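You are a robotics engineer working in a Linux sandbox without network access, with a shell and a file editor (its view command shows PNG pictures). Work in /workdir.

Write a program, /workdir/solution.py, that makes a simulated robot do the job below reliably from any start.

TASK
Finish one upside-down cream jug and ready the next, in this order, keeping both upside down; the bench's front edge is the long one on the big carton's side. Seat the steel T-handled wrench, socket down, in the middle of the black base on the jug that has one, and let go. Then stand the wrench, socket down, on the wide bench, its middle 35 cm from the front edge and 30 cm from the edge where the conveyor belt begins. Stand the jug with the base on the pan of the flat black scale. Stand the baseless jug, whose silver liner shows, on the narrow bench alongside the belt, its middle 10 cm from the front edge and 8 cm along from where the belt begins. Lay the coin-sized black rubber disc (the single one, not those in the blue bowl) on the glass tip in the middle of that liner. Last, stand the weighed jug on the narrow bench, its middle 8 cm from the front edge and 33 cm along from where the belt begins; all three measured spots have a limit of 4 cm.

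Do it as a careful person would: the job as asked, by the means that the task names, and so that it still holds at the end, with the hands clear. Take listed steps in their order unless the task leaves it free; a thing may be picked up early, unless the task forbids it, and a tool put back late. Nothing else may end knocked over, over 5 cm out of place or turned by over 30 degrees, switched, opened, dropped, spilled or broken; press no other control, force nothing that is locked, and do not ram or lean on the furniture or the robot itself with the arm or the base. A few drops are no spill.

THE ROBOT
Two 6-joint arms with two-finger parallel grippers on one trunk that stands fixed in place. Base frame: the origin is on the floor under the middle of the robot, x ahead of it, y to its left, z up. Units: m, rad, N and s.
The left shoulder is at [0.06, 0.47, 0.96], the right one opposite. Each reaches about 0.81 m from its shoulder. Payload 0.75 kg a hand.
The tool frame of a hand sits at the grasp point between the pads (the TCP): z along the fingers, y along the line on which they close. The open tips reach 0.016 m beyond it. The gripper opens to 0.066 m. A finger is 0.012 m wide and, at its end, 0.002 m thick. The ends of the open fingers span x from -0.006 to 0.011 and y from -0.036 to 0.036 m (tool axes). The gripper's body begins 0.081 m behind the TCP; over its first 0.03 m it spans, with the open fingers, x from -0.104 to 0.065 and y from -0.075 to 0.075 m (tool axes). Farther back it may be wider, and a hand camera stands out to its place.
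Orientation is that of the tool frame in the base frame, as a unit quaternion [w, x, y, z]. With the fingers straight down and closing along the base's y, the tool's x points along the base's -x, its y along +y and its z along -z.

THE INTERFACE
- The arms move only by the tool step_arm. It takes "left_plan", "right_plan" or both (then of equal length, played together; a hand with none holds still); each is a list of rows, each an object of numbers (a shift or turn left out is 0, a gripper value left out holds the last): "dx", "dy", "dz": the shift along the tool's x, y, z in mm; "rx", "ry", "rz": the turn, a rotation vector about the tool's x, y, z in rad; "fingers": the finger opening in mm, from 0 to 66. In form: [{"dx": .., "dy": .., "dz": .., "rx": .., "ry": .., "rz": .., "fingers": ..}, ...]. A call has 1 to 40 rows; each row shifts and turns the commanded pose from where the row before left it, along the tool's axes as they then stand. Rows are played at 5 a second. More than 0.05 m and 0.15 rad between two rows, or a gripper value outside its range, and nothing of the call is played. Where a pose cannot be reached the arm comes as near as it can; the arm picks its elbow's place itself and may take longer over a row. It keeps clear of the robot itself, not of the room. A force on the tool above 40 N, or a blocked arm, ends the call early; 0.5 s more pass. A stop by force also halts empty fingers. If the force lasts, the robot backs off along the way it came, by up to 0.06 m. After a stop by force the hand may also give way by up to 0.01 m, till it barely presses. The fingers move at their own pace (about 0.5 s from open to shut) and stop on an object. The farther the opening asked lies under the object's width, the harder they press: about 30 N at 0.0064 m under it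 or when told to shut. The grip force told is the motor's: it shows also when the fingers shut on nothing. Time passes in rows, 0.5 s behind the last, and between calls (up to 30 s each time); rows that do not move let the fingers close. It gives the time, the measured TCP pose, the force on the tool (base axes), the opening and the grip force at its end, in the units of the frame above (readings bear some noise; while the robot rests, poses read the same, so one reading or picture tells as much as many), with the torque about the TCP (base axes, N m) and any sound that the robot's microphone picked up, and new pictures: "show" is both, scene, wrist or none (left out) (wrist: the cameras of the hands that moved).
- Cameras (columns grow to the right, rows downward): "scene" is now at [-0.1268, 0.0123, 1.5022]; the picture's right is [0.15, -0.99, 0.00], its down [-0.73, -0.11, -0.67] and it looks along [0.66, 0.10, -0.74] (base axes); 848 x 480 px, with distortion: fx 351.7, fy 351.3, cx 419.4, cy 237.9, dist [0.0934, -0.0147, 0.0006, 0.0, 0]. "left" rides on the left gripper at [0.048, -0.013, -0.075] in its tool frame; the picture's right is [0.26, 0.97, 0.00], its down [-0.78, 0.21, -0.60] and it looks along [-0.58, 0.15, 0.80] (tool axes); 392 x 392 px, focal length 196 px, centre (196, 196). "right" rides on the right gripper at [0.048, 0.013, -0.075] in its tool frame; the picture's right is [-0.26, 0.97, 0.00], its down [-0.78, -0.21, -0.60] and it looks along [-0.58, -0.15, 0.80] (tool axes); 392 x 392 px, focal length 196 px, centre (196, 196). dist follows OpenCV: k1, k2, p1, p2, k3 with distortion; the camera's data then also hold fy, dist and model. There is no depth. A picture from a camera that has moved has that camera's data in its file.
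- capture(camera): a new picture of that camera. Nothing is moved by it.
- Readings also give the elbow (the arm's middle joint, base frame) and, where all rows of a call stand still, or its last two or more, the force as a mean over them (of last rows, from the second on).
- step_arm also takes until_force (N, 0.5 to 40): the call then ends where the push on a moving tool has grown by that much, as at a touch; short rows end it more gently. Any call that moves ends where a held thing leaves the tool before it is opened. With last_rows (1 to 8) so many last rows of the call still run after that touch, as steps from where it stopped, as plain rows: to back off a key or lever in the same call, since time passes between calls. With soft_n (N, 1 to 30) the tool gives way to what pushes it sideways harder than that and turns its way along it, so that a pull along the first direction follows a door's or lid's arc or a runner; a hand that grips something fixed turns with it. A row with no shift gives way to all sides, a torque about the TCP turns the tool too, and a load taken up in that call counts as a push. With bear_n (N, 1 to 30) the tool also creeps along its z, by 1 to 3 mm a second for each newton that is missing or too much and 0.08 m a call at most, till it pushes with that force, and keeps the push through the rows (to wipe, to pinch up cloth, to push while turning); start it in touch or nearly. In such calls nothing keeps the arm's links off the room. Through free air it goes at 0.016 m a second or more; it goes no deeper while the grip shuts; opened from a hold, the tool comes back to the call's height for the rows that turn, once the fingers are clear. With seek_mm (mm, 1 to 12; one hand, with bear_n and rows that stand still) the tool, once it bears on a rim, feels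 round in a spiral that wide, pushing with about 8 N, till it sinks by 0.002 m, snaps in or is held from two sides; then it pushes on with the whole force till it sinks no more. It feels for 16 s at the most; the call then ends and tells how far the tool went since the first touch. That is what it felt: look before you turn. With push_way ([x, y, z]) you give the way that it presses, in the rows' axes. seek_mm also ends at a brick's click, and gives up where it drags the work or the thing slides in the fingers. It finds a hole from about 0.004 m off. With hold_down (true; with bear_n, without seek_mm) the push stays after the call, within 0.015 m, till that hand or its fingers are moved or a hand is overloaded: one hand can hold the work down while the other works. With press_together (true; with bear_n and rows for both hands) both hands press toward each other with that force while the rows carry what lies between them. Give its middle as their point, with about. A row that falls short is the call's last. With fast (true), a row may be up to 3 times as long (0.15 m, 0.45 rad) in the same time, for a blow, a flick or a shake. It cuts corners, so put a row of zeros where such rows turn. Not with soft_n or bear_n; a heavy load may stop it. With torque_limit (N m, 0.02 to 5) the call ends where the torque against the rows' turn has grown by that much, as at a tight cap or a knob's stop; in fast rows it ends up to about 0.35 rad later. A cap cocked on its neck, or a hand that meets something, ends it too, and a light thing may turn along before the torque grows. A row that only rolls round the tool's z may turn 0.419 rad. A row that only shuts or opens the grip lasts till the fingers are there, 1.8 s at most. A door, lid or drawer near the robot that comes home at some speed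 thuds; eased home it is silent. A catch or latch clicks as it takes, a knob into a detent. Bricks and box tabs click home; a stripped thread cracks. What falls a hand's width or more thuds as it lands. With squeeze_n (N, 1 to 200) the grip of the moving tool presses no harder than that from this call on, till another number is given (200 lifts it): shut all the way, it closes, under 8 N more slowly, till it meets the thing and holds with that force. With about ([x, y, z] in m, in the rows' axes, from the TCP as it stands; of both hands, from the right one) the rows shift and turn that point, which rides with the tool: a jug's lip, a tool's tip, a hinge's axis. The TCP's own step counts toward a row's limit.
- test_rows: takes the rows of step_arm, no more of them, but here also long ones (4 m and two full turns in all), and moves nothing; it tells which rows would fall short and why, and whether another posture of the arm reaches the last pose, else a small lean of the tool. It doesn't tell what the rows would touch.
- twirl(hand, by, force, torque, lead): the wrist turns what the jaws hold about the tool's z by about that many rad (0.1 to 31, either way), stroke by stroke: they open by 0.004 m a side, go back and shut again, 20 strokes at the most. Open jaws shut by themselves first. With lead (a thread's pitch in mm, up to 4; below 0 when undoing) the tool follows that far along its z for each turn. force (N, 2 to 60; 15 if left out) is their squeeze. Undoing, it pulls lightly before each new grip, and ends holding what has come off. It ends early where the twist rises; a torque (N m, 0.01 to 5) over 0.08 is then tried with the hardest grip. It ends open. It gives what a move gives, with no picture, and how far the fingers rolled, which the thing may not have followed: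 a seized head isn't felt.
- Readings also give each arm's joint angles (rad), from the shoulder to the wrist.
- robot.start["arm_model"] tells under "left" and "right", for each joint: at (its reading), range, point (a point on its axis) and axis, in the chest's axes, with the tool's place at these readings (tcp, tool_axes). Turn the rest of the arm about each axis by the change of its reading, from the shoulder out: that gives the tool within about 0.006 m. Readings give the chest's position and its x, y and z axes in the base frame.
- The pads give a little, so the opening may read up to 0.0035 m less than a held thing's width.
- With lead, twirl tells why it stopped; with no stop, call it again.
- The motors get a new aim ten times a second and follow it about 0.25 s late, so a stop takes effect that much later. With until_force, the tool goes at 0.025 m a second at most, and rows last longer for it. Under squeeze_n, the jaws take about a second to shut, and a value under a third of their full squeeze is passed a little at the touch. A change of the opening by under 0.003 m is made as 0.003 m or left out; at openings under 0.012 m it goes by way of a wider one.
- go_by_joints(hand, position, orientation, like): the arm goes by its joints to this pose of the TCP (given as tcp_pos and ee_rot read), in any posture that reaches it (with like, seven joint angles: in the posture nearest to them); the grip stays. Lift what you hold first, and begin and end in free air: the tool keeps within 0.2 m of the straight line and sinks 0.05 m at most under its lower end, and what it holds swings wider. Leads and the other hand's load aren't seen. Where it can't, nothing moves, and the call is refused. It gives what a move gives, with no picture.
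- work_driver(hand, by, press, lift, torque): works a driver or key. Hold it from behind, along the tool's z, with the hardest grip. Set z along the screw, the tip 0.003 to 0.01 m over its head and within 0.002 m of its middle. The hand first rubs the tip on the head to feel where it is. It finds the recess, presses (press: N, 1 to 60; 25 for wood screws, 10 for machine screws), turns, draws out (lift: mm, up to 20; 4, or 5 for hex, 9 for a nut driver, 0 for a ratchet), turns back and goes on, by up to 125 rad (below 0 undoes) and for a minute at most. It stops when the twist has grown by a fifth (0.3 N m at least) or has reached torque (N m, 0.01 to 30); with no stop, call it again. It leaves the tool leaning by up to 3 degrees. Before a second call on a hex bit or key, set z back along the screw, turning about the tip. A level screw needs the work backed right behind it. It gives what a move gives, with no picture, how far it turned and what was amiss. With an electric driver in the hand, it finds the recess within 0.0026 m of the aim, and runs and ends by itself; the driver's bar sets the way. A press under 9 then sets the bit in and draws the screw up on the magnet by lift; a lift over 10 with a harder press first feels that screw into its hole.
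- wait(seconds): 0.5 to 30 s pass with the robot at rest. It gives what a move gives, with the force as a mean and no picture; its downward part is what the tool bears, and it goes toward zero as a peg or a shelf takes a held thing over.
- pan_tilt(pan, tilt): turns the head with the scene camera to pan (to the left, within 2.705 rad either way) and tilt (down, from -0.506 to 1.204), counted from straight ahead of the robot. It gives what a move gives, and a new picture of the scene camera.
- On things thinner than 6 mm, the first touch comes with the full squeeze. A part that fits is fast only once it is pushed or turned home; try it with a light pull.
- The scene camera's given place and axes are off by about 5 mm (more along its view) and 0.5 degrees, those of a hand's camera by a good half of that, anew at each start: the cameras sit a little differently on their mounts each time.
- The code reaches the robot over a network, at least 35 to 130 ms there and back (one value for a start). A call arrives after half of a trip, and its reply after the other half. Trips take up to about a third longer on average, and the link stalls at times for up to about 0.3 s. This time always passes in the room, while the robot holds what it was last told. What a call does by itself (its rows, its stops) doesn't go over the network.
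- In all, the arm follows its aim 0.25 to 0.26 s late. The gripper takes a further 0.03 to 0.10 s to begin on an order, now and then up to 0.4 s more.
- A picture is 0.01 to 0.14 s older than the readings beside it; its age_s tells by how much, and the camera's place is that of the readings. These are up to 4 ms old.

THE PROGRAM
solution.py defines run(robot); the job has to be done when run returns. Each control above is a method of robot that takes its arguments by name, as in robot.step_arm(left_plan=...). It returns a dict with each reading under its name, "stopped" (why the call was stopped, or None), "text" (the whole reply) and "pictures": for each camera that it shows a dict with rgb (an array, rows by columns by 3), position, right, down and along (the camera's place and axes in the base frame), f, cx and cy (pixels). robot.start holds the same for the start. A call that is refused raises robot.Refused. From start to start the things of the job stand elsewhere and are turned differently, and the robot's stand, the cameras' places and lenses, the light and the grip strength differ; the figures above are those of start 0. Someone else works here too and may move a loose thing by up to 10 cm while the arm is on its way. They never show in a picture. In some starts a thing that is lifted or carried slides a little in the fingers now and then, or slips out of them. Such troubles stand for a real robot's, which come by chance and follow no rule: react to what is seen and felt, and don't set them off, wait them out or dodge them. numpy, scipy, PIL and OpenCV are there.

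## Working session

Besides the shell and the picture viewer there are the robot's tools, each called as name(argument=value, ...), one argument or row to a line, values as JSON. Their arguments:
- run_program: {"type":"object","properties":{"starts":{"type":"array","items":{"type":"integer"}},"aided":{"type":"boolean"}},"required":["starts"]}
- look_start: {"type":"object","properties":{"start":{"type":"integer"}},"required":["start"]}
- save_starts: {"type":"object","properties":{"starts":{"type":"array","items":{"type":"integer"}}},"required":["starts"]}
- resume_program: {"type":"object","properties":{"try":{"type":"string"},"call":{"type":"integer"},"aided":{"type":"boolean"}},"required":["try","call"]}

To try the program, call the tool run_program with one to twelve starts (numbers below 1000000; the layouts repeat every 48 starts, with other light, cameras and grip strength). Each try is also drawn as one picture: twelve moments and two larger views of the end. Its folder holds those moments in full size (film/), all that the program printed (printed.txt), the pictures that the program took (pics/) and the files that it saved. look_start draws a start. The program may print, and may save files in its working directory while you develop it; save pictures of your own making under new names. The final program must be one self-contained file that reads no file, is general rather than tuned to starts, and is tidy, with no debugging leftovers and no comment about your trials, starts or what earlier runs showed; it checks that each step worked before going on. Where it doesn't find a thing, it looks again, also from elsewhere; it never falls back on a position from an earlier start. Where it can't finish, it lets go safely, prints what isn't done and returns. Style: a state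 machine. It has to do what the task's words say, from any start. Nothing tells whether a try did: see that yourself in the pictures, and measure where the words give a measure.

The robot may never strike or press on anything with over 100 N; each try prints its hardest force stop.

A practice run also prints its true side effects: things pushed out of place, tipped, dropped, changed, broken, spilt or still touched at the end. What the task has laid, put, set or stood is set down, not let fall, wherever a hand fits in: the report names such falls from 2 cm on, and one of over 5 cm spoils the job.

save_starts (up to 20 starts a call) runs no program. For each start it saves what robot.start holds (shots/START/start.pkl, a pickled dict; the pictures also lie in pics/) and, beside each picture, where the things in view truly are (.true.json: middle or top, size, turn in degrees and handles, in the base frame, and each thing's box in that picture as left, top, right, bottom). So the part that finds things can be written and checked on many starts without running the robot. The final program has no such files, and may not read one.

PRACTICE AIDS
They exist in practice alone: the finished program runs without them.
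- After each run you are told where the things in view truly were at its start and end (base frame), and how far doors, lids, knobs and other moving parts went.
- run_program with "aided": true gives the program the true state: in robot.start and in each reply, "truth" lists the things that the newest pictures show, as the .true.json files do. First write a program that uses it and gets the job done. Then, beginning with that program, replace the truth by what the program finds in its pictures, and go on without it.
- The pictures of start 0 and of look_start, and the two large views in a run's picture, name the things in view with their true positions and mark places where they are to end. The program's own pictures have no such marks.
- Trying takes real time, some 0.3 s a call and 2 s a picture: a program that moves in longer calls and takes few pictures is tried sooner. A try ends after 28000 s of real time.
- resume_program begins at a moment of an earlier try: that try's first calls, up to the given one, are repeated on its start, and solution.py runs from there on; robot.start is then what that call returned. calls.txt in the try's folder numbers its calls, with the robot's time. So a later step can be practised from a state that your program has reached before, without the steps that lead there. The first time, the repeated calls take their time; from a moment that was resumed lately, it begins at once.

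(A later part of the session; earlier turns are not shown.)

```bash
cd /workdir && cat src/p5*.py
```

```text
# ---------------------------------------------------------------- looking and handling

SHAPES = {"based": BasedJug(), "baseless": BaselessJug(), "stack": Stack(), "wrench": Wrench(), "disc": Disc(),
          "scale": Scale()}
JUG_OF = {"wrench": "based", "disc": "baseless"}
BENCH_HEIGHT = 0.72
GAZES = [(0.0, 0.8), (0.25, 0.7), (-0.25, 0.9)]
LOOKOUTS = [("right", 0.22, -0.3), ("right", 0.2, -0.12), ("right", 0.2, -0.48), ("left", 0.25, 0.1), ("left", 0.3, 0.32)]
# For the left hand: x, y, z, yaw and lean of poses that put the fingers before various backgrounds.
BACKDROPS = [(0.38, 0.3, 1.16, -0.5, 0.2), (0.38, 0.5, 1.2, 0.0, 1.05), (0.28, 0.52, 1.15, 0.0, 0.1),
             (0.4, 0.35, 1.16, 0.5, 0.2), (0.38, 0.5, 1.2, -0.4, 0.9), (0.42, 0.25, 1.16, -1.0, 0.4)]
HEAD_SPREAD = [0.02, 0.02, 0.015, 0.005, 0.005, 0.1]
HAND_SPREAD = [0.02, 0.02, 0.015, 0.04, 0.04, 0.06]
CLOSE_SPREAD = [0.006, 0.006, 0.004, 0.012, 0.012, 0.01]


class Cell:
    """The robot at the bench: where the things are, and how they are found, taken and set down.

    Poses are kept as the head's camera finds them; each arm adds its own offset."""

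    def __init__(self, robot):
        self.link = Link(robot)
        self.arms = {hand: Arm(self.link, hand) for hand in SIDE}
        self.bench = None
        self.things = {}           # the poses of those that no hand holds
        self.riding = {}           # the poses, in its frame, of those that were seen to lie on a jug
        self.false_leads = []      # names and poses of things that a hand did not find there
        self.tried_holds = []

    def holder(self, name):
        return next((arm for arm in self.arms.values() if arm.load and arm.load.name == name), None)

    def on_jug(self, name):
        return name in self.things and self.things[name].p[2] > BENCH_HEIGHT + 0.1

    def pan(self):
        return self.things["scale"] @ upright(Scale.middle + Scale.top * UP)

    # ---- the head's camera

    def head_views(self):
        """Pictures from one gaze after another, each brought in line with the bench."""
        for pan, tilt in GAZES:
            view = View(self.link.call("pan_tilt", pan=pan, tilt=tilt)["pictures"]["scene"])
            near = self.bench or upright((0.33, 0.0, BENCH_HEIGHT))
            extent = (0.03, 0.03, 0.0) if self.bench else (0.2, 0.32, 0.0)
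            seen = find(view, Bench(), near, extent, [0.02, 0.02, 0.0005, 0.002, 0.002, 0.05])
            if seen:
                self.bench = self.bench or upright(seen.pose.p, seen.pose.yaw())
                view.pose = self.bench @ upright(seen.pose.p, seen.pose.yaw()).inverse() @ view.pose
                yield view

    def unblocked(self, view, name, pose, offset=0.0):
        """The view less the things that may hide the named one at the pose, and less its lookalikes."""
        def distance(key, at):
            return length(at.put(SHAPES[key].top * UP) - view.pose.p)

        others = [(key, at.shifted(offset)) for key, at in self.things.items() if key != name]
        hiding = [(SHAPES[key], at) for key, at in others
                  if at.p[2] + SHAPES[key].top > pose.p[2] + 0.05 and distance(key, at) < distance(name, pose)]
        leads = [at.shifted(offset) for key, at in self.false_leads if key == name]
        lookalikes = [(SHAPES[name], at) for at in leads if sum(length(at.p - other.p) < 0.02 for other in leads) > 1]
        return view.without(*hiding, *lookalikes)

    def spot_in(self, view, name, near, extent, swing):
        """The pose of a thing in the head's picture, slid along the line of sight to the height of near."""
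        shape, view = SHAPES[name], self.unblocked(view, name, near)
        seen = find(view, shape, near, (*extent, 0), HEAD_SPREAD, swing, 5 if extent[0] > 0.1 else 2)
        if not seen or seen.share < 0.55:
            return None
        middle, eye = seen.pose.put(shape.top / 2 * UP), view.pose.p
        middle = eye + (middle - eye) * (near.p[2] + shape.top / 2 - eye[2]) / (middle[2] - eye[2])
        if any(SHAPES[key].gap(at.local(middle)) < -0.025 for key, at in self.things.items() if key != name):
            return None
        return upright(middle - shape.top / 2 * UP, seen.pose.yaw())

    def spot(self, view, name):
        """Looks where the thing was left, and then all over the bench."""
        places = [(self.things[name], (0.03, 0.03), 0.2)] if name in self.things and not self.on_jug(name) else []
        if name == "wrench" and "based" in self.things:
            places.append((self.things["based"].shifted(BasedJug.SEAT * UP), (0.02, 0.02), np.pi))
        if name == "based" and "scale" in self.things:
            places.append((self.pan(), (0.04, 0.04), np.pi))
        places.append((self.bench @ upright((0.24, 0.0, 0.0)), (0.24, 0.48 if name == "disc" else 0.56), np.pi))
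        for place in places:
            pose = self.spot_in(view, name, *place)
            if pose:
                self.things[name] = pose
                return True
        return False

    def survey(self, *needed):
        """Finds the tall things and the needed ones anew; what the head misses, the hands look for."""
        self.park()
        missing = [name for name in SHAPES if (name in needed or SHAPES[name].top > 0.05)
                   and not self.holder(name) and name not in self.riding]
        for view in self.head_views():
            missing = [name for name in missing if not self.spot(view, name)]
            if not set(missing) & set(needed):
                break
        if not self.bench:
            raise Trouble("the bench is not in sight")
        for name in set(missing) & set(needed):
            self.hunt(name)
        for name, pose in self.riding.items():
            self.things[name] = self.things[JUG_OF[name]] @ pose

    # ---- the hands' cameras

    def calibrate(self, arm):
        """Measures the camera's mount against the fingers, which show best in a blend of several pictures."""
        pictures, sightings, side = [arm.picture()], [], SIDE[arm.hand]
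        stated = arm.read_pose().inverse() @ camera_of(pictures[0])
        for x, y, z, yaw, lean in BACKDROPS:
            self.travel(arm, fingers_down((x, y * side, z), yaw * side, lean))
            newest = arm.picture()
            sightings += [find_fingers([newest, *others], stated, arm.width())
                          for count in range(3) for others in combinations(pictures, count)]
            pictures.append(newest)
            best = max(sightings, key=Sighting.merit)
            if best.share > 0.9:
                break
        if best.share < 0.7:
            raise Trouble(f"the {arm.hand} camera does not show the fingers")
        arm.mount = best.pose.inverse() @ stated

    def vantage(self, arm, tool, point, distance):
        """A pose like the tool's from which the point shows above the fingers."""
        toward, options = unit(np.cross(tool.R[:, 2], (point - arm.shoulder) * [1, 1, 0])), []
        for lean, share in grid([0.0, 0.15, 0.3, 0.45], [1.0, 0.85, 0.7]):
            R = turn(lean * toward) @ tool.R
            pose = Pose(point - R @ (arm.mount.p + share * distance * np.array([-0.17, 0.0, 1.0])), R)
            cost = arm.strain(pose) + 4 * lean + 8 * (1 - share)
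            if cost < 12 and self.room(arm, arm.solve(pose)) > 0.015:
                options.append((-cost, pose))
        return leading(options, 1)[0] if options else backed(tool, 0.09)

    def hunt(self, name):
        """Looks for a thing from above, from one place after another."""
        for hand, *place in LOOKOUTS:
            arm = self.arms[hand]
            near = (self.bench @ upright((*place, 0.0))).shifted(arm.offset)
            self.park(but=arm)
            self.travel(arm, self.vantage(arm, fingers_down(near.p, -0.3 * SIDE[hand], 0.15), near.p, 0.46))
            view = self.unblocked(arm.look(), name, near, arm.offset)
            seen = find(view, SHAPES[name], near, (0.15, 0.15, 0), HAND_SPREAD, np.pi, 5)
            if seen and seen.share > 0.55:
                pose = seen.pose if name == "disc" else arm.level(seen.pose)
                self.things[name] = upright((*(pose.p - arm.offset)[:2], BENCH_HEIGHT), pose.yaw())
                return
        self.false_leads.clear()
        raise Trouble(f"the {name} is not to be found")

    def measure(self, arm, name, extent, view=None):
        """The pose of a thing as this hand finds it, up to extent from where it is thought to be.

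        What lies on a jug is measured together with that jug."""
        view = self.unblocked(view or arm.look(), name, self.things[name].shifted(arm.offset), arm.offset)
        if arm.load:
            view = view.without((arm.load.shape, arm.tool() @ arm.load.pose))
        if name not in self.riding:
            return self.locate(arm, name, SHAPES[name], extent, view)
        shape, swing = (WrenchedJug(self.riding[name]), 0.12) if name == "wrench" else (BaselessJug(), 0.0)
        pose = self.locate(arm, JUG_OF[name], shape, extent, view, swing) @ self.riding[name]
        self.things[name] = pose.shifted(-arm.offset)
        return pose

    def locate(self, arm, name, shape, extent, view, swing=0.12):
        """Finds an upright thing in a hand's picture and corrects that arm's offset.

        It also corrects the skew where all of the thing shows large: the disc from near, the others from afar."""
        near, far, is_disc = self.things[name].shifted(arm.offset), extent > 0.02, name == "disc"
        spread, swaying = np.array(HAND_SPREAD if far else CLOSE_SPREAD), far and not is_disc
        if not isinstance(shape, Jug):
            spread[3:] = np.maximum(spread[3:], [0.07, 0.07, 0.05] if is_disc else [0.04, 0.04, 0.05])
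        extents = (extent, extent, 0.018 if swaying else min(extent, 0.01))
        seen = find(view, shape, near, extents, spread, swing * far, 3 if far else 2, 0.07 * swaying)
        if not seen:
            self.false_leads += [(name, self.things[name])] * (far and is_disc)
            raise Trouble(f"the {name} is not where it was")
        pose = arm.level(seen.pose) if far != is_disc else seen.pose.turned(-seen.pose.tilt(), seen.pose.put(shape.top * UP))
        arm.offset = pose.p - self.things[name].p
        self.things[name] = upright(self.things[name].p, pose.yaw())
        return pose

    def check_load(self, arm, view=None, in_seat=False):
        """Makes sure that the hand still holds its load, and measures how that sits in the fingers."""
        load, tool = arm.load, arm.tool()
        if not arm.holds():
            raise Trouble(f"the {load.name} has slipped from the fingers")
        seen = find_held(view or arm.look(), load.shape.in_seat() if in_seat else load.shape, tool, tool @ load.pose)
        if seen.share > 0.58 and seen.count >= 15:
            pose = tool.inverse() @ seen.pose
            is_askew = length((load.hold.tool @ pose).tilt()) > load.hold.play
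            arm.load = load._replace(pose=load.pose if is_askew else pose, is_askew=is_askew)

    # ---- getting about

    def clearance(self, points, but=None):
        rooms = [SHAPES[name].room(pose.local(points)).min() for name, pose in self.things.items() if name != but]
        return min([*rooms, points[:, 2].min() - BENCH_HEIGHT + 0.01])

    def room(self, arm, q):
        """The least distance of the arm, its fingers and its load from the things and the bench."""
        tool = arm.tool(q)
        points = [arm.body(q), tool.put(grid([0.004], [-0.04, 0.0, 0.04], [0.016, -0.03]))]
        if arm.load:
            points.append((tool @ arm.load.pose).put(arm.load.shape.skin()))
        return self.clearance(np.vstack(points) - arm.offset)

    def raised(self, arm, q, height, least):
        """Joint angles with the tool lifted to a height, and drawn in by least or as far as the reach needs."""
        tool = arm.tool(q)
        inward = unit((arm.shoulder - tool.p) * [1, 1, 0])
        for d in np.arange(least, 0.26, 0.02) if height > tool.p[2] else ():
            high = arm.solve(tool.shifted((height - tool.p[2]) * UP + d * inward), q)
            if margin(high) > 0.06 and arm.stretch(high) < (max(0.54, arm.stretch(q) - 0.005) if arm.load else 0.57):
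                return high
        return q

    def routes(self, arm, start, end):
        """Lists of joint angles that lead from start to end, the lowest first, each with the room that it may lack."""
        for share in (0.85, 0.7, 0.55) if arm.is_overdrawn(start) else ():
            swivelled = np.r_[end[0], start[1:]]
            drawn_in = swivelled + share * (end - swivelled)
            drawn_in[1] = max(drawn_in[1], start[1])
            yield [start, swivelled, drawn_in, end], 0.018
        low = max(arm.tool(q).p[2] for q in (start, end)) + 0.03
        heights = [(0, 0), (0, low), (low, low), (0, HIGH), (HIGH, 0), (HIGH, HIGH), (HIGH + 0.08, HIGH + 0.08)]
        for (out, home), inward in product(heights, (0.0, 0.06, 0.12)):
            yield [start, self.raised(arm, start, out, inward), self.raised(arm, end, home, inward), end], 0.0
        for inward in (0.0, 0.03, 0.06):    # by steps, so as to keep to a straight line in a gap between the jugs
            out, home = ([self.raised(arm, q, HIGH - below, inward * (1 - 3 * below)) for below in (0.24, 0.12, 0.0)]
                         for q in (start, end))
            yield [start, *out, *home[::-1], end], 0.0

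    def travel(self, arm, goal, then=None):
        """Goes to a pose in free air, over the things if they are in the way, in a posture that suits the next."""
        start, end, routes = arm.joints(), arm.solve(goal, arm.solve(then or goal)), []
        if margin(end) < 0.01:
            raise Trouble(f"the {arm.hand} arm cannot reach {np.round(goal.p, 2)}")
        for stops, allowed in self.routes(arm, start, end):
            path = [start] + [q for a, b in zip(stops, stops[1:]) if a is not b
                              for q in arm.swung(a, b, 0.16 if arm.load else 0.25)]
            rooms, places = np.array([self.room(arm, q) for q in path]), np.array([arm.tool(q).p for q in path])
            from_ends = [rooms[k] - 0.004 + 0.15 * length(places - places[k]) for k in (0, -1)]
            routes.append(((np.minimum(np.minimum(*from_ends), 0.035) - rooms).max(), len(routes), path[1:]))
            if routes[-1][0] <= allowed:
                break
        lack, _, path = min(routes)
        if lack > 0.02:
            raise Trouble(f"the {arm.hand} arm has no free way")
        arm.swing(path, fingers=WIDE_OPEN if not arm.load and rooms[0] > 0.01 else None)

    def park(self, but=None):
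        for arm in self.arms.values():
            rest = fingers_down((0.28, 0.52 * SIDE[arm.hand], 1.15), 0.0, 0.1)
            if arm.load:
                rest = Pose(rest.p, turn(wrap(-bearing(-arm.tool().R[:, 0])) * UP) @ arm.tool().R)
            if arm is not but and length(arm.tool().p - rest.p) > 0.04:
                self.travel(arm, rest)

    # ---- taking and setting down

    def choose(self, name, goals, holds=None):
        """The arm, hold and goal that suit best, or None. The goals come as (pose, cost)."""
        pose, options = self.things[name], []
        for arm in self.arms.values():
            tried = [hold.tool for *who, hold in self.tried_holds if who == [arm, name]]
            for hold in holds or HOLDS[name]:
                tool = pose.shifted(arm.offset) @ hold.tool
                _, sloping, leaning = tool.R[2] - hold.tool.R[2]
                cost = hold.cost + arm.strain(tool) + 15 * abs(sloping) + 8 * max(leaning, 0)
                if cost < 14:
                    cost += 0.3 * arm.strain(backed(tool, 0.07)) + 0.3 * arm.strain(tool.shifted(0.04 * UP))
                if cost < 14:
                    cost += 0.5 * min(sum(length(turn_of(other.R.T @ hold.tool.R)) < 0.3 for other in tried), 3)
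                    options.append((cost + self.crowding(arm, tool, name), arm, hold))
        best, choice = 28.0, None
        for cost, arm, hold in sorted(options, key=lambda option: option[0]):
            for goal, extra in goals:
                if cost + extra < best:
                    total = cost + extra + self.placing_cost(arm, goal.shifted(arm.offset) @ hold.tool, name, best - cost - extra)
                    if total < best:
                        best, choice = total, (arm, hold, goal)
        return choice

    def placing_cost(self, arm, tool, name, enough=np.inf):
        cost = arm.strain(tool) + 0.3 * arm.strain(tool.shifted(0.04 * UP))
        return cost + 0.3 * arm.strain(backed(tool, 0.06)) + self.crowding(arm, tool, name) if cost < enough else cost

    def crowding(self, arm, tool, name):
        room = self.clearance(arm.body(arm.solve(tool)) - arm.offset, name)
        return np.inf if room < 0.006 else 100 * max(0.035 - room, 0)

    def approach(self, arm, name, hold):
        """Brings the open fingers round a thing; gives its pose."""
        shape, pose = SHAPES[name], self.things[name].shifted(arm.offset)
        self.tried_holds.append((arm, name, hold))
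        self.park(but=arm)
        distance = 0.27 if isinstance(shape, Jug) else 0.22
        self.travel(arm, self.vantage(arm, pose @ hold.tool, pose.put(shape.top * UP), distance))
        pose = self.measure(arm, name, 0.04)
        self.travel(arm, backed(pose @ hold.tool, 0.06), then=pose @ hold.tool)
        pose = self.measure(arm, name, 0.012)
        arm.move(backed(pose @ hold.tool, 0.04), fingers=hold.opening)
        if name == "disc":
            return self.straddle_disc(arm, hold)
        arm.settle(backed(pose @ hold.tool, 0.04), 0.003)
        arm.move(backed(pose @ hold.tool, 0.008), speed=0.05)
        arm.settle(pose @ hold.tool, 0.002)
        arm.relax()
        return pose

    def take(self, arm, name, hold):
        pose = self.approach(arm, name, hold)
        held = arm.tool().inverse() @ pose
        width = arm.grip(0.0, hold.force)
        if not hold.widths[0] <= width <= hold.widths[1]:
            raise Trouble(f"the fingers did not shut on the {name} as they should")
        held = held.shifted((hold.tool.inverse().p - held.p) * LEFT + (name == "disc") * 0.0012 * held.R[:, 2])
        arm.load = Load(name, SHAPES[name].gripped(width, held.R[1]), hold, held, pose, width, arm.sag.copy())
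        self.things.pop(name)
        self.riding.pop(name, None)

    def straddle_disc(self, arm, hold):
        """Stands the open fingers' tips beside the disc, on what it lies on; gives the disc's pose."""
        pose = self.measure(arm, "disc", 0.008)
        for press in (0.008, 0.009, 0.01, 0.011):
            arm.move((pose @ hold.tool).shifted(0.012 * UP), speed=0.04)
            arm.move((pose @ hold.tool).shifted(0.005 * UP), speed=0.03)
            arm.send([arm.aim.shifted(-press * UP)])
            arm.relax()
            pose = self.measure(arm, "disc", 0.006)
            back, aside, deep = (pose @ hold.tool).local(arm.tool().p)
            if -0.003 < back < 0.002 and abs(aside) < 0.0025 and deep > -0.0008:
                break
        return pose

    def holding(self, arm, pose):
        """The tool's pose that puts the load at the given one."""
        return pose @ arm.load.pose.inverse()

    def lift(self, arm, height):
        origin = arm.load.origin
        arm.rise(height)
        self.check_load(arm)
        lack = origin.p[2] + height - (arm.tool() @ arm.load.pose).p[2]
        if isinstance(arm.load.shape, Jug):
            arm.move(self.holding(arm, upright(origin.p + height * UP, origin.yaw())), speed=0.05)
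        elif lack > 0.006:
            arm.rise(lack)

    def lift_clear(self, arm):
        """Lifts the load off what it may touch."""
        skin = (arm.tool() @ arm.load.pose).put(arm.load.shape.skin())
        if self.clearance(skin - arm.offset) < 0.014:
            with suppress(Trouble):
                arm.rise(0.028)

    def carry(self, arm, goal):
        """Takes the load to its goal and sets it down: a jug low over the bench, the others over what is in the way."""
        goal = goal.shifted(arm.offset)
        if isinstance(arm.load.shape, Jug):
            self.glide(arm, goal, max(goal.p[2], arm.load.origin.p[2]) + 0.02)
        else:
            self.travel(arm, self.holding(arm, goal.shifted(0.04 * UP)), then=self.holding(arm, goal))
        for height in (0.02, 0.012):
            self.check_load(arm)
            arm.move(self.holding(arm, goal.shifted(height * UP)), speed=0.04)
        self.set_down(arm, 0.04)

    def glide(self, arm, goal, height):
        """Carries the load upright and in a straight line, at the given level of its foot."""
        start = arm.tool() @ arm.load.pose
        yaw, by = start.yaw(), wrap(goal.yaw() - start.yaw())
        way = [upright((*(start.p + (goal.p - start.p) * s)[:2], height), yaw + by * s) for s in np.linspace(0, 1, 6)[1:]]
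        arm.move(*[self.holding(arm, pose) for pose in way], speed=0.08)

    def set_down(self, arm, most):
        if not arm.touch_down(0.008 if isinstance(arm.load.shape, Jug) else 0.005, most):
            raise Trouble(f"nothing is under the {arm.load.name}")
        self.release(arm)

    def unload(self, arm):
        """Notes the load as standing on what is under it: its jug, the scale or the bench."""
        name, pose = arm.load.name, (arm.tool() @ arm.load.pose).shifted(-arm.offset)
        foot = np.r_[pose.p[:2], BENCH_HEIGHT]
        if name in JUG_OF and length((foot - self.things[JUG_OF[name]].p)[:2]) < Jug.RIM:
            foot[2] += SHAPES[JUG_OF[name]].SEAT
        elif "scale" in self.things and SHAPES["scale"].room(self.things["scale"].local(foot)) < 0:
            foot[2] += Scale.top
        self.things[name] = upright(foot, pose.yaw())
        arm.load, arm.sag = None, arm.load.sag

    def release(self, arm):
        opening = arm.load.hold.opening
        self.unload(arm)
        self.withdraw(arm, opening)

    def withdraw(self, arm, opening):
        """Opens the fingers and draws them back the way they came."""
        tool = arm.tool()
        arm.relax()
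        arm.grip(opening)
        arm.move(backed(tool, 0.02), speed=0.04)
        with suppress(Trouble):
            arm.move(backed(tool, 0.06))
```

```bash
cd /workdir && cat src/p6*.py
```

```text
# ---------------------------------------------------------------- the job

SPOTS = {"wrench": (0.35, 0.30), "baseless": (0.10, -0.08), "based": (0.08, -0.33)}
SPOT_LIMIT, HEAD_ERROR = 0.04, 0.008
SPARE_SPOTS = grid([0.07, 0.15, 0.23], np.linspace(-0.33, 0.15, 7))
SEAT_LIMITS = {"wrench": (0.004, 0.003, 0.09), "disc": (0.003, 0.0025, 0.15)}    # aside, too high, leaning
MOST_TRIES, MOST_NUDGES = 14, 3


class Job(Cell):
    """Each state looks whether its step is done. If so it names the next state, else it acts and looks again."""

    STEPS = {
        "prepare": "getting ready",
        "seat_wrench": "seating the wrench in the base",
        "stand_wrench": "standing the wrench on the wide bench",
        "weigh_jug": "standing the jug with the base on the scale",
        "stand_baseless": "standing the baseless jug on the narrow bench",
        "lay_disc": "laying the disc on the glass tip",
        "stand_weighed": "standing the weighed jug on the narrow bench",
        "look_over": "making sure that all still stands",
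    }

    def __init__(self, robot):
        super().__init__(robot)
        self.weighed, self.nudges = False, 0

    def run(self):
        state, tries = "prepare", dict.fromkeys(self.STEPS, 0)
        while state in self.STEPS and tries[state] < MOST_TRIES:
            tries[state] += 1
            try:
                if any(arm.load for arm in self.arms.values()):
                    raise Trouble("a hand is not free")
                state = getattr(self, state)()
                if not tries.get(state):
                    self.tried_holds.clear()
            except Trouble as trouble:
                print(f"Trouble while {self.STEPS[state]}: {trouble}.")
                self.let_go()
        if state == "done":
            print("The job is done.")
        else:
            self.give_up()
            print("Not done: " + "; ".join(list(self.STEPS.values())[list(self.STEPS).index(state):]) + ".")

    # ---- the states

    def prepare(self):
        for arm in self.arms.values():
            if not arm.mount:
                arm.reset()
                self.calibrate(arm)
                self.park(but=self.arms["right"] if arm.hand == "left" else None)
        return "seat_wrench"

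    def seat_wrench(self):
        if self.is_seated("wrench"):
            return "stand_wrench"
        self.survey("based", "wrench")
        jug, wrench = self.things["based"], self.things["wrench"]
        seats = [jug @ upright(BasedJug.SEAT * UP, np.pi / 4 + k * np.pi / 2) for k in range(4)]
        goals = [(seat, 0.3 * abs(wrap(seat.yaw() - wrench.yaw())) + self.onward_strain(seat)) for seat in seats]
        arm, seat = self.fetch("wrench", goals, 0.03)
        self.persist(self.insert, arm, jug.inverse() @ seat)
        return "seat_wrench"

    def stand_wrench(self):
        if self.on_jug("wrench") and "wrench" not in self.riding:
            self.inspect("wrench", afresh=True)
        self.survey("wrench")
        if self.stands_on("wrench", self.spot_of("wrench")):
            return "weigh_jug"
        self.move_to("wrench", self.spot_of("wrench"), 0.028)
        return "stand_wrench"

    def weigh_jug(self):
        if not self.weighed:
            self.survey("based", "scale")
            self.weighed = self.stands_on("based", self.pan())
        if self.weighed:
            return "stand_baseless"
        self.move_to("based", self.pan(), 0.04, [self.spot_of("baseless").p])
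        return "weigh_jug"

    def stand_baseless(self):
        self.survey("baseless")
        if self.stands_on("baseless", self.spot_of("baseless")):
            return "lay_disc"
        later = self.spot_of("based").p
        self.move_to("baseless", self.spot_of("baseless"), 0.022, [later, later + 0.07 * LEFT])
        return "stand_baseless"

    def lay_disc(self):
        if self.is_seated("disc"):
            return "stand_weighed"
        self.nudges += 1
        if "disc" in self.riding and self.nudges <= MOST_NUDGES and self.nudge_disc():
            return "lay_disc"
        self.nudges = 0
        self.survey("baseless", "disc")
        jug = self.things["baseless"]
        goals = [(upright(jug.put(BaselessJug.SEAT * UP), yaw), 0.2 * abs(yaw)) for yaw in np.arange(-12, 12) * np.pi / 12]
        arm, seat = self.fetch("disc", goals, 0.03)
        self.lay(arm, jug.inverse() @ seat)
        return "lay_disc"

    def stand_weighed(self):
        self.survey("based")
        if self.stands_on("based", self.spot_of("based")):
            return "look_over"
        self.move_to("based", self.spot_of("based"), 0.02)
        return "stand_weighed"

    def look_over(self):
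        self.survey(*SPOTS)
        for name, state in zip(SPOTS, ("stand_wrench", "stand_baseless", "stand_weighed")):
            if not self.stands_on(name, self.spot_of(name), slack=HEAD_ERROR):
                return state
        return "done"

    # ---- where things belong

    def spot_of(self, name):
        return self.bench @ upright((*SPOTS[name], 0.0))

    def middle_of(self, name, place):
        """The point of a thing that belongs over the place: on the pan, that is the jug's axis."""
        return SHAPES[name].middle if place.p[2] < BENCH_HEIGHT + 0.005 else np.zeros(3)

    def stands_on(self, name, place, slack=0.0):
        miss = self.things[name].put(self.middle_of(name, place)) - place.p
        return length(miss[:2]) < SPOT_LIMIT - HEAD_ERROR - length(SHAPES[name].middle) + slack and abs(miss[2]) < 0.05

    def goals(self, name, start, place, later=()):
        """The poses that put a thing on a place, with their costs in turning, crowding and blocking later places."""
        shape, goals = SHAPES[name], []
        is_jug = isinstance(shape, Jug)
        for by in np.linspace(-1.8, 1.8, 19) if is_jug else np.arange(-12, 12) * np.pi / 12:
            goal = upright(place.p, start.yaw() + by) @ upright(-self.middle_of(name, place))
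            way = [upright(start.p + (goal.p - start.p) * s, start.yaw() + by * s) for s in (0.25, 0.5, 0.75)] * is_jug
            room = min(self.clearance(pose.put(shape.skin()) + 0.045 * UP, name) for pose in [*way, goal])
            blocking = sum(max(0.13 - length((goal.put(0.13 * AHEAD) - point)[:2]), 0) for point in later)
            if room > 0.002:
                goals.append((goal, (0.6 if is_jug else 0.1) * abs(by) + 150 * max(0.025 - room, 0) + 20 * blocking))
        return goals

    def spare_goals(self, name, start):
        """The poses on free bench at which a thing may be left for a while, with their costs."""
        goals = []
        for inward, along in SPARE_SPOTS:
            place = self.bench @ upright((inward, along, 0.0))
            room = self.clearance(place.p + np.outer([0.2], UP), name)
            free = self.clearance(place.put(SHAPES[name].skin()) + 0.005 * UP, name) > 0.012
            if free and ("scale" in self.things or inward < 0.1) and length(place.p - start.p) > 0.05:
                goals += [(goal, cost + 60 * max(0.12 - room, 0) + 4 * abs(along))
                          for goal, cost in self.goals(name, start, place)]
        return goals

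    def onward_strain(self, seat):
        """How hard it would be for the left hand to take the wrench from this seat."""
        return min(6.0, *(self.arms["left"].strain(seat @ hold.tool) + hold.cost for hold in HOLDS["wrench"]))

    # ---- moving them

    def fetch(self, name, goals, height):
        """Takes and lifts a thing so that it can go to one of the goals; gives the arm and that goal."""
        choice = self.choose(name, goals)
        chosen = choice or self.choose(name, self.spare_goals(name, self.things[name]))
        if not chosen:
            raise Trouble(f"no hand can take the {name} where it has to go")
        arm, hold, goal = chosen
        self.take(arm, name, hold)
        self.lift(arm, height)
        if not choice:
            self.carry(arm, goal)
            raise Trouble(f"the {name} had to be set down elsewhere for a better hold")
        return arm, goal

    def move_to(self, name, place, height, later=()):
        self.persist(self.carry, *self.fetch(name, self.goals(name, self.things[name], place, later), height))

    def persist(self, action, arm, target):
        """Tries an action with a load again while that is still held, after a new look at the things."""
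        for _ in range(2):
            try:
                return action(arm, target)
            except Trouble as trouble:
                if not arm.holds():
                    raise
                print(f"Trouble with the {arm.load.name}: {trouble}.")
                self.lift_clear(arm)
                if action != self.carry:
                    self.survey(JUG_OF[arm.load.name])
        return action(arm, target)

    def compare(self, arm, seat, extent=0.004, in_seat=False):
        """Measures the load and its jug in one picture; gives the seat's pose, and the load's in the seat's frame."""
        view = arm.look()
        self.check_load(arm, view, in_seat)
        if arm.load.is_askew:
            raise Trouble(f"the {arm.load.name} sits askew in the fingers")
        seat = self.measure(arm, JUG_OF[arm.load.name], extent, view) @ seat
        return seat, seat.inverse() @ arm.tool() @ arm.load.pose

    def steer(self, arm, seat, height, speed=0.04):
        """Moves the load to a height over its seat, which is given in the jug's frame."""
        jug = self.things[JUG_OF[arm.load.name]].shifted(arm.offset)
        arm.move(self.holding(arm, jug @ seat @ upright(height * UP)), speed=speed)

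    def hover(self, arm, seat, lip):
        """Steers the load by the camera till it hangs true over its seat's lip; gives the way from there to the seat."""
        self.steer(arm, seat, lip + 0.007)
        for _ in range(10):
            place, miss = self.compare(arm, seat)
            way = place.R @ -miss.p
            if length(way[:2]) > 0.005 or not 0.002 < miss.p[2] - lip < 0.014 or length(turn_of(miss.R)) > 0.035:
                self.steer(arm, seat, lip + 0.007)
            elif length(way[:2]) > 0.001:
                arm.inch(way * [1, 1, 0])
            else:
                return way
        raise Trouble(f"the {arm.load.name} does not come to rest over its seat")

    def offer(self, arm, seat, lip, attempt=0):
        """Lowers the load into its seat, a little beside the last attempt; gives its pose in the seat's frame."""
        if attempt:
            arm.rise(0.01)
        aim = seat @ upright(0.0007 * np.sqrt(attempt) * heading(2.4 * attempt))
        arm.inch(self.hover(arm, aim, lip) + 0.002 * UP, lip - 0.001)
        return self.compare(arm, seat, in_seat=True)[1]

    def insert(self, arm, seat):
        """Steers the held wrench into the base and lets it go."""
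        over = self.holding(arm, self.things["based"].shifted(arm.offset) @ seat @ upright(0.045 * UP))
        self.travel(arm, over.shifted(over.R @ [-0.012, 0.05 * SIDE[arm.hand], 0.0]), then=over)
        self.compare(arm, seat, 0.04)
        self.steer(arm, seat, 0.03, speed=0.06)
        for attempt in range(8):
            miss = self.offer(arm, seat, BasedJug.LIP, attempt)
            if miss.p[2] + Wrench.OUTER * length(miss.tilt()) < BasedJug.LIP - 0.003:
                arm.touch_down(0.004, 0.012)
                return self.release(arm)
        raise Trouble("the wrench does not go into the base")

    def lay(self, arm, seat):
        """Steers the held disc onto the glass tip and lets it go."""
        jug = self.things["baseless"].shifted(arm.offset)
        tool = self.holding(arm, jug @ seat)
        self.travel(arm, self.vantage(arm, tool, jug.put(Jug.top * UP), 0.25), then=tool)
        self.compare(arm, seat, 0.04)
        self.steer(arm, seat, 0.045, speed=0.08)
        self.compare(arm, seat, 0.012)
        self.steer(arm, seat, 0.025)
        if self.offer(arm, seat, BaselessJug.LIP).p[2] > BaselessJug.LIP - 0.001:
            raise Trouble("the disc does not go onto the tip")
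        self.release(arm)

    def nudge_disc(self):
        """Pushes a disc that leans on the glass tip home, by shutting the fingers part way along its slope."""
        lying = self.riding["disc"]
        aside, downhill = length(lying.p[:2]), unit(lying.R[:, 2] * [1, 1, 0])
        if aside > Disc.RADIUS or length(lying.tilt()) < 0.2:
            return False
        self.riding["disc"] = upright(BaselessJug.SEAT * UP - 0.002 * (downhill + UP), bearing(downhill))
        self.things["disc"] = self.things["baseless"] @ self.riding["disc"]
        holds = [hold._replace(opening=min(hold.opening + 2 * aside, WIDE_OPEN))
                 for hold in HOLDS["disc"] if abs(hold.tool.R[0, 1]) > 0.99]
        choice = self.choose("disc", [(self.things["disc"], 0.0)], holds)
        if choice:
            arm, hold, _ = choice
            self.approach(arm, "disc", hold)
            arm.grip(0.028, hold.force)
            self.withdraw(arm, hold.opening)
        return bool(choice)

    def inspect(self, name, afresh):
        """Looks how a thing lies on its jug, from where the hand is or afresh; gives its pose in the seat's frame."""
        under, height = JUG_OF[name], SHAPES[JUG_OF[name]].SEAT * UP
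        self.riding.pop(name, None)
        if afresh:
            self.survey(under)
        point = self.things[under].put(height)
        arm = min(self.arms.values(), key=lambda arm: length((arm.shoulder if afresh else arm.tool().p) - point))
        if afresh:
            above = fingers_down(point, bearing(point - arm.shoulder), 0.2)
            self.travel(arm, self.vantage(arm, above, point + arm.offset, 0.18 if name == "disc" else 0.21))
        with suppress(Trouble):
            view = arm.look()
            jug = self.measure(arm, under, 0.04 if afresh else 0.012, view)
            seat = upright(jug.put(height), self.things[name].yaw())
            seen = find_resting(view, SHAPES[name], seat)
            if seen.share > 0.6 and seen.count > 35:
                self.riding[name], self.things[name] = jug.inverse() @ seen.pose, seen.pose.shifted(-arm.offset)
                return seat.inverse() @ seen.pose
        return None

    def is_seated(self, name):
        """Whether a thing lies in its seat; where the first look leaves doubt, a second one decides."""
        for afresh in (False, True):
            miss = self.on_jug(name) and self.inspect(name, afresh)
            if miss:
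                worst = np.max(np.array([length(miss.p[:2]), miss.p[2], length(miss.tilt())]) / SEAT_LIMITS[name])
                if worst < 1:
                    self.riding[name] = upright(self.riding[name].p - miss.p[2] * UP, self.riding[name].yaw())
                if not 1 <= worst < 2:
                    return worst < 1
        return False

    def let_go(self):
        """Sets down what a hand still holds on free bench, and frees the hands."""
        self.riding.clear()
        for arm in self.arms.values():
            if arm.holds():
                self.lift_clear(arm)
            for goal in self.refuges(arm) if arm.holds() else ():
                if arm.holds():
                    with suppress(Trouble):
                        self.carry(arm, goal)
            with suppress(Trouble):
                if arm.load and not arm.holds():
                    self.unload(arm)
                if not arm.load and arm.tool().p[2] < HIGH:
                    arm.grip(max(arm.width(), 0.04))
                    arm.move(backed(arm.tool(), 0.05), speed=0.06)
                    arm.reset()

    def refuges(self, arm):
        """The best poses at which this hand can leave its load."""
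        name, origin = arm.load.name, arm.load.origin.shifted(-arm.offset)
        now = (arm.tool() @ arm.load.pose).shifted(-arm.offset)
        goals = self.spare_goals(name, now)
        if name == "wrench":
            goals += self.goals(name, now, self.spot_of(name))
        if origin.p[2] < BENCH_HEIGHT + 0.05:
            goals.append((upright(origin.p, origin.yaw()), -5.0))
        costs = [(cost + self.placing_cost(arm, self.holding(arm, goal.shifted(arm.offset)), name), goal)
                 for goal, cost in goals]
        return leading([(-cost, goal) for cost, goal in costs if cost < np.inf], 3)

    def give_up(self):
        """Lowers what could not be put aside where it is, and takes the hands away."""
        for arm in self.arms.values():
            if arm.holds():
                with suppress(Trouble):
                    self.set_down(arm, 0.4)
        with suppress(Trouble):
            self.park()


def run(robot):
    Job(robot).run()
```

```bash
cd /workdir && cat src/p2*.py
```

```text
# ---------------------------------------------------------------- seeing

def camera_of(picture):
    u, _, vt = np.linalg.svd(np.array([picture["right"], picture["down"], picture["along"]], float).T)
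    return Pose(np.array(picture["position"], float), u @ vt)


class View:
    """A picture with its camera, whose axes are the picture's right, its down and the line of sight."""

    def __init__(self, picture, pose=None):
        self.pose = pose or camera_of(picture)
        self.focal = np.array([picture["f"], picture.get("fy", picture["f"])], float)
        self.centre = np.array([picture["cx"], picture["cy"]], float) - 0.5
        self.distortion = np.array(picture.get("dist", np.zeros(5)), float)
        self.rgb = picture["rgb"]
        self.image = np.log(cv2.GaussianBlur(picture["rgb"].astype(np.float32), (0, 0), 0.7) + 12)
        soft = cv2.GaussianBlur(self.image, (0, 0), 1.1)
        self.slopes = [cv2.Sobel(soft, cv2.CV_32F, *way, scale=0.125) for way in ((1, 0), (0, 1))]
        self.free = np.pad(np.ones(np.subtract(self.image.shape[:2], 6), np.uint8), 3)

    def project(self, points):
        q = self.pose.local(points)
        depth = np.maximum(q[..., 2], 1e-3)
        x, y = q[..., 0] / depth, q[..., 1] / depth
        if self.distortion.any():
            k1, k2, p1, p2, k3 = self.distortion
            r2 = np.minimum(x * x + y * y, 3.0)
            g = 1 + r2 * (k1 + r2 * (k2 + r2 * k3))
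            x, y = x * g + 2 * p1 * x * y + p2 * (r2 + 2 * x * x), y * g + p1 * (r2 + 2 * y * y) + 2 * p2 * x * y
        return np.stack([x, y], -1) * self.focal + self.centre

    def sample(self, image, pixels):
        flat = np.clip(pixels, -1e4, 1e4).astype(np.float32).reshape(-1, 2)
        sheet = np.pad(flat, ((0, 512 - len(flat) % 512), (0, 0))).reshape(-1, 512, 2)
        values = cv2.remap(image, sheet, None, cv2.INTER_LINEAR).reshape((-1,) + image.shape[2:])
        return values[:len(flat)].reshape(pixels.shape[:-1] + image.shape[2:])

    def sees(self, pixels):
        return self.sample(self.free, pixels) > 0

    def colours(self, points):
        """Logarithms of red, green and blue at those of the points that are in view."""
        pixels = self.project(points)
        return self.sample(self.image, pixels)[self.sees(pixels)]

    def colour(self, points):
        values = self.colours(points)
        return np.median(values, 0) if len(values) else np.full(3, np.nan)

    def hide(self, points):
        """Takes the hull of the points out of the part of the picture that is looked at."""
        points = points[self.pose.local(points)[:, 2] > 0.004]
        if len(points) > 2:
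            hull = cv2.convexHull(np.clip(self.project(points), -3000, 3000).round().astype(np.int32))
            cv2.fillPoly(self.free, [hull], 0)
            cv2.polylines(self.free, [hull], True, 0, 4)

    def without(self, *things):
        """This view less what the given (shape, pose) pairs cover."""
        view = copy(self)
        view.free = self.free.copy()
        for shape, pose in things:
            for points in shape.hulls(pose.local(self.pose.p)):
                view.hide(pose.put(points))
        return view

    def lay(self, rows, pose):
        """Pixels of an outline, and its outward normals in the picture."""
        points = pose.put(rows[:, :3])
        pixels = self.project(points)
        along = self.project(points + 1e-4 * rows[:, 3:6] @ pose.R.T) - pixels
        outward = self.project(points + 1e-4 * rows[:, 6:9] @ pose.R.T) - pixels
        normals = unit(along[:, ::-1] * [1, -1])
        return pixels, normals * np.where((normals * outward).sum(1) < 0, -1, 1)[:, None]

    def match(self, rows, pose, shifts):
        """For each shift of the pose, a score for the outline's points lying on slopes of their kind."""
        normals = self.lay(rows, pose)[1]
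        pixels = self.project(pose.put(rows[:, :3]) + shifts[:, None])
        right, down = (self.sample(slope, pixels) for slope in self.slopes)
        across = step_of(right * normals[:, :1] + down * normals[:, 1:], rows[:, 9:])
        along = step_of(right * normals[:, 1:] - down * normals[:, :1], rows[:, 9:])
        return ((np.clip((across - np.abs(along)) / 0.04, -0.3, 1) - 0.25) * self.sees(pixels)).sum(1)

    def edges(self, pixels, normals, contrast, reach):
        """How far along each normal the best edge of its kind lies, and how much it is to be trusted."""
        steps = np.arange(-reach - 1, reach + 1.01, 0.5)
        at = pixels[:, None] + normals[:, None] * steps[:, None]
        values, seen = self.sample(self.image, at), self.sees(at)
        slope = step_of(values[:, 2:] - values[:, :-2], contrast[:, None]) * (seen[:, 2:] & seen[:, :-2])
        before, here, after, offsets = slope[:, :-2], slope[:, 1:-1], slope[:, 2:], steps[2:-2]
        peaks = np.where((here >= after) & (here > before) & seen[:, 4:] & seen[:, :-4], np.maximum(here, 0), 0)
        best = np.argmax(np.sqrt(peaks) * (1 - 0.5 * (offsets / reach) ** 2), 1)
        a, b, c, peak = (part[np.arange(len(pixels)), best] for part in (before, here, after, peaks))
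        between = np.clip(0.25 * (a - c) / np.minimum(a - 2 * b + c, -1e-6), -0.5, 0.5)
        return offsets[best] + between, np.clip(peak / 0.04 - 0.5, 0, 1) * self.sees(pixels)


def step_of(change, contrast):
    """The size of a change of colour, counted with its sign where a kind of contrast is expected."""
    signed, size = np.einsum("...i,...i", change, contrast), np.sqrt(np.einsum("...i,...i", change, change))
    return np.where(contrast.any(-1), signed, 0.5 * size)


class Sighting(NamedTuple):
    pose: Pose
    share: float    # of the outline in view that lies on edges
    count: int      # points of the outline that lie on edges

    def merit(self):
        """Points on edges count for a sighting, the other points in view against it."""
        return self.count * (1.6 - 0.6 / max(self.share, 0.01))

    def or_better(self, *others):
        """This sighting, unless one of the others is clearly better."""
        best = max(others, key=Sighting.merit)
        return best if best.merit() > self.merit() + max(0.08 * self.merit(), 2) else self


def leading(scored, count):
    return [item for _, item in sorted(scored, key=lambda pair: -pair[0])[:count]]


def fit(view, shape, pose, spread, expected=None, reaches=(6, 4, 2.5, 2, 1.5)):
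    """Moves the pose till the outline lies on the picture's edges.

    spread: how far it may lie from the expected pose, as shifts of the shape's top and as turns."""
    expected, spread, top = expected or pose, np.array(spread, float), shape.top * UP
    for reach in reaches:
        rows = shape.outline(pose.local(view.pose.p))
        pixels, normals = view.lay(rows, pose)
        offsets, trust = view.edges(pixels, normals, rows[:, 9:], reach)
        targets = pixels + normals * offsets[:, None]
        for _ in range(3):
            points, pivot = pose.put(rows[:, :3]), pose.put(top)
            pixels = view.project(points)
            miss = ((targets - pixels) * normals).sum(1)
            pull = np.stack([((view.project(points + 1e-5 * e) - pixels) * normals).sum(1) * 1e5 for e in np.eye(3)], 1)
            J = np.hstack([pull, np.cross(points - pivot, pull)]) * spread
            weight = trust / (1 + (miss / max(0.5, reach / 4)) ** 2)
            off = np.r_[pivot - expected.put(top), turn_of(pose.R @ expected.R.T)] / spread
            step = spread * np.linalg.solve(J.T @ (J * weight[:, None]) + np.eye(6), J.T @ (weight * miss) - off)
            pose = pose.turned(step[3:], pivot).shifted(step[:3])
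    count = int(((trust > 0.5) & (np.abs(miss) < 0.9)).sum())
    return Sighting(pose, count / max(view.sees(pixels).sum(), 1), count)


def search(view, shape, near, extent, turns, most):
    """The poses that suit the picture best: up to extent (x, y, z) from near, turned by one of the turns."""
    step = 2.5 * length(near.put(shape.top * UP) - view.pose.p) / view.focal[0]
    tiles = np.ceil(np.array(extent[:2]) / 0.04).astype(int)
    half = np.r_[extent[:2] / tiles, extent[2]]
    shifts = grid(*[np.linspace(-h, h, 2 * int(h / s + 0.5) + 1) * (h > s / 2) for h, s in zip(half, (step, step, 2 * step))])
    rough = []
    for middle in grid(*[h * np.arange(1 - n, n, 2) for h, n in zip(half, (*tiles, 1))]):
        pose = near.shifted(middle)
        scores = view.match(shape.outline(pose.local(view.pose.p), turning_part=False), pose, shifts)
        rough.append((scores.max(), pose, scores))
    found, is_round = [], len(shape.round_outline(AHEAD + UP)) > 0
    for best, pose, scores in sorted(rough, key=lambda tile: -tile[0])[:2 * most if is_round else None]:
        good = np.argsort(-scores)[:12 if is_round else None]
        for angle in turns:
            turned = pose @ upright(np.zeros(3), angle)
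            rows = shape.outline(turned.local(view.pose.p), round_part=False)
            total = scores[good] + view.match(rows, turned, shifts[good])
            found.append((total.max(), turned.shifted(shifts[good[total.argmax()]])))
    poses = []
    for pose in leading(found, None):
        if len(poses) < most and all(length(pose.p - other.p) > 3 * step or abs(wrap(pose.yaw() - other.yaw())) > 0.5
                                     for other in poses):
            poses.append(pose)
    return poses


def find(view, shape, near, extent, spread, swing=0.12, most=3, sway=0.0):
    """The best sighting up to extent from near, turned by up to swing and tilted by up to sway; or None."""
    swing, found = min(swing, shape.symmetry / 2), []
    turns = np.linspace(-swing, swing, 2 * int(swing / (0.04 if swing < 0.5 else 0.09)) + 1)
    for tilt in grid([0, -sway, sway], [0, -sway, sway], [0])[:9 if sway else 1]:
        for pose in search(view, shape, near.turned(tilt, near.put(shape.top * UP)), np.array(extent), turns, most):
            seen = fit(view, shape, pose, spread, Pose(np.r_[pose.p[:2], near.p[2]], pose.R))
            if (seen.share >= shape.least_share and seen.count >= shape.least_count
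                    and (extent[0] < 0.02 or shape.has_colour(view, seen.pose))):
                found.append(seen)
        if any(seen.share > 0.8 for seen in found):
            break
    return max(found, key=Sighting.merit, default=None)


def refit(view, shape, seen, guesses, shifts, spread, reaches):
    """The sighting, or a clearly better one that starts from a shifted guess, or from a turn about its axis."""
    tried = []
    for pose in guesses:
        scores = view.match(shape.outline(pose.local(view.pose.p), turning_part=False), pose, shifts)
        tried.append((scores.max(), pose.shifted(shifts[scores.argmax()])))
    seen = seen.or_better(*[fit(view, shape, pose, spread, reaches=reaches) for pose in leading(tried, 8)])
    spun = [seen.pose @ upright(np.zeros(3), by) for by in np.linspace(-0.24, 0.24, 8)] if shape.symmetry else []
    return seen.or_better(seen, *[fit(view, shape, pose, spread, reaches=(3, 2, 1.5)) for pose in spun])


def find_held(view, shape, tool, last):
    """The best sighting of a thing that may have slid or swung between the pads since its last pose."""
    is_disc = isinstance(shape, Disc)
    spread = [0.0015] * 3 + [0.03] * 3 if is_disc else [0.004] * 3 + [0.06, 0.06, 0.015]
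    pivot, swing, slide = (last.p, 0.6, 0.004) if is_disc else (tool.p, 0.3, 0.015)
    unmoved, best = fit(view, shape, last, [1e-6] * 6, reaches=(1.5,)), fit(view, shape, last, spread)
    if best.share < 0.8:
        shifts = grid(np.linspace(-1, 1, 21), [-0.13, 0, 0.13], np.linspace(-0.4, 1, 12)) * slide @ tool.R.T
        level = unit(np.cross(tool.R[:, 1], UP))
        guesses = [last.turned(by * tool.R[:, 1] + roll * level, pivot)
                   for by, roll in grid(np.linspace(-swing, swing, 11), np.linspace(-0.12, 0.12, 5))]
        best = refit(view, shape, best, guesses, shifts, spread, (3, 2, 1.5) if is_disc else (6, 4, 2.5, 2, 1.5))
    return unmoved.or_better(best)


def find_resting(view, shape, seat):
    """The best sighting of a thing that lies in its seat, or beside it and leaning."""
    spread, reaches = [0.003, 0.003, 0.003, 0.06, 0.06, 0.04], (3, 2.5, 2, 1.5)
    best = fit(view, shape, seat, spread, reaches=reaches)
    guesses = [seat.turned(lean * heading(toward), seat.p)
               for lean, toward in [(0.0, 0.0), *grid(shape.leanings, np.arange(12) * np.pi / 6)]]
    for extent, enough in ((0.012, 0.88), (0.026, 0.7)):
        if best.share < enough:
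            shifts = grid(*[np.arange(-extent, extent + 0.001, 0.0015)] * 2, [0.0, 0.004, 0.008])
            best = refit(view, shape.in_seat(), best, guesses, shifts, spread, reaches)
    return best._replace(pose=seat @ shape.rested(seat.inverse() @ best.pose, seat.local(view.pose.p)))


def find_fingers(pictures, stated, opening):
    """How the dark fingers lie if their hand's camera sits as stated, from the brightest pixels of its pictures."""
    view = View(dict(pictures[0], rgb=np.max([picture["rgb"] for picture in pictures], 0)), stated)
    fingers, home = Fingers(opening), upright(np.zeros(3))
    rows, shifts = fingers.turning_outline(None), grid(*[np.arange(-10, 11) / 1000] * 3)
    rows = rows[rows[:, 2] > 0.0]
    grey, normals = cv2.GaussianBlur(view.image.mean(2), (0, 0), 1.3), view.lay(rows, home)[1]
    pixels = view.project(rows[:, :3] + shifts[:, None])
    outside = np.minimum(view.sample(grey, pixels + 2 * normals), view.sample(grey, pixels + 6 * normals))
    rough = home.shifted(shifts[(outside - view.sample(grey, pixels - 2 * normals)).sum(1).argmax()])
    return fit(view, fingers, rough, [0.003] * 3 + [0.005] * 3, home, reaches=(3, 2.5, 2))
```

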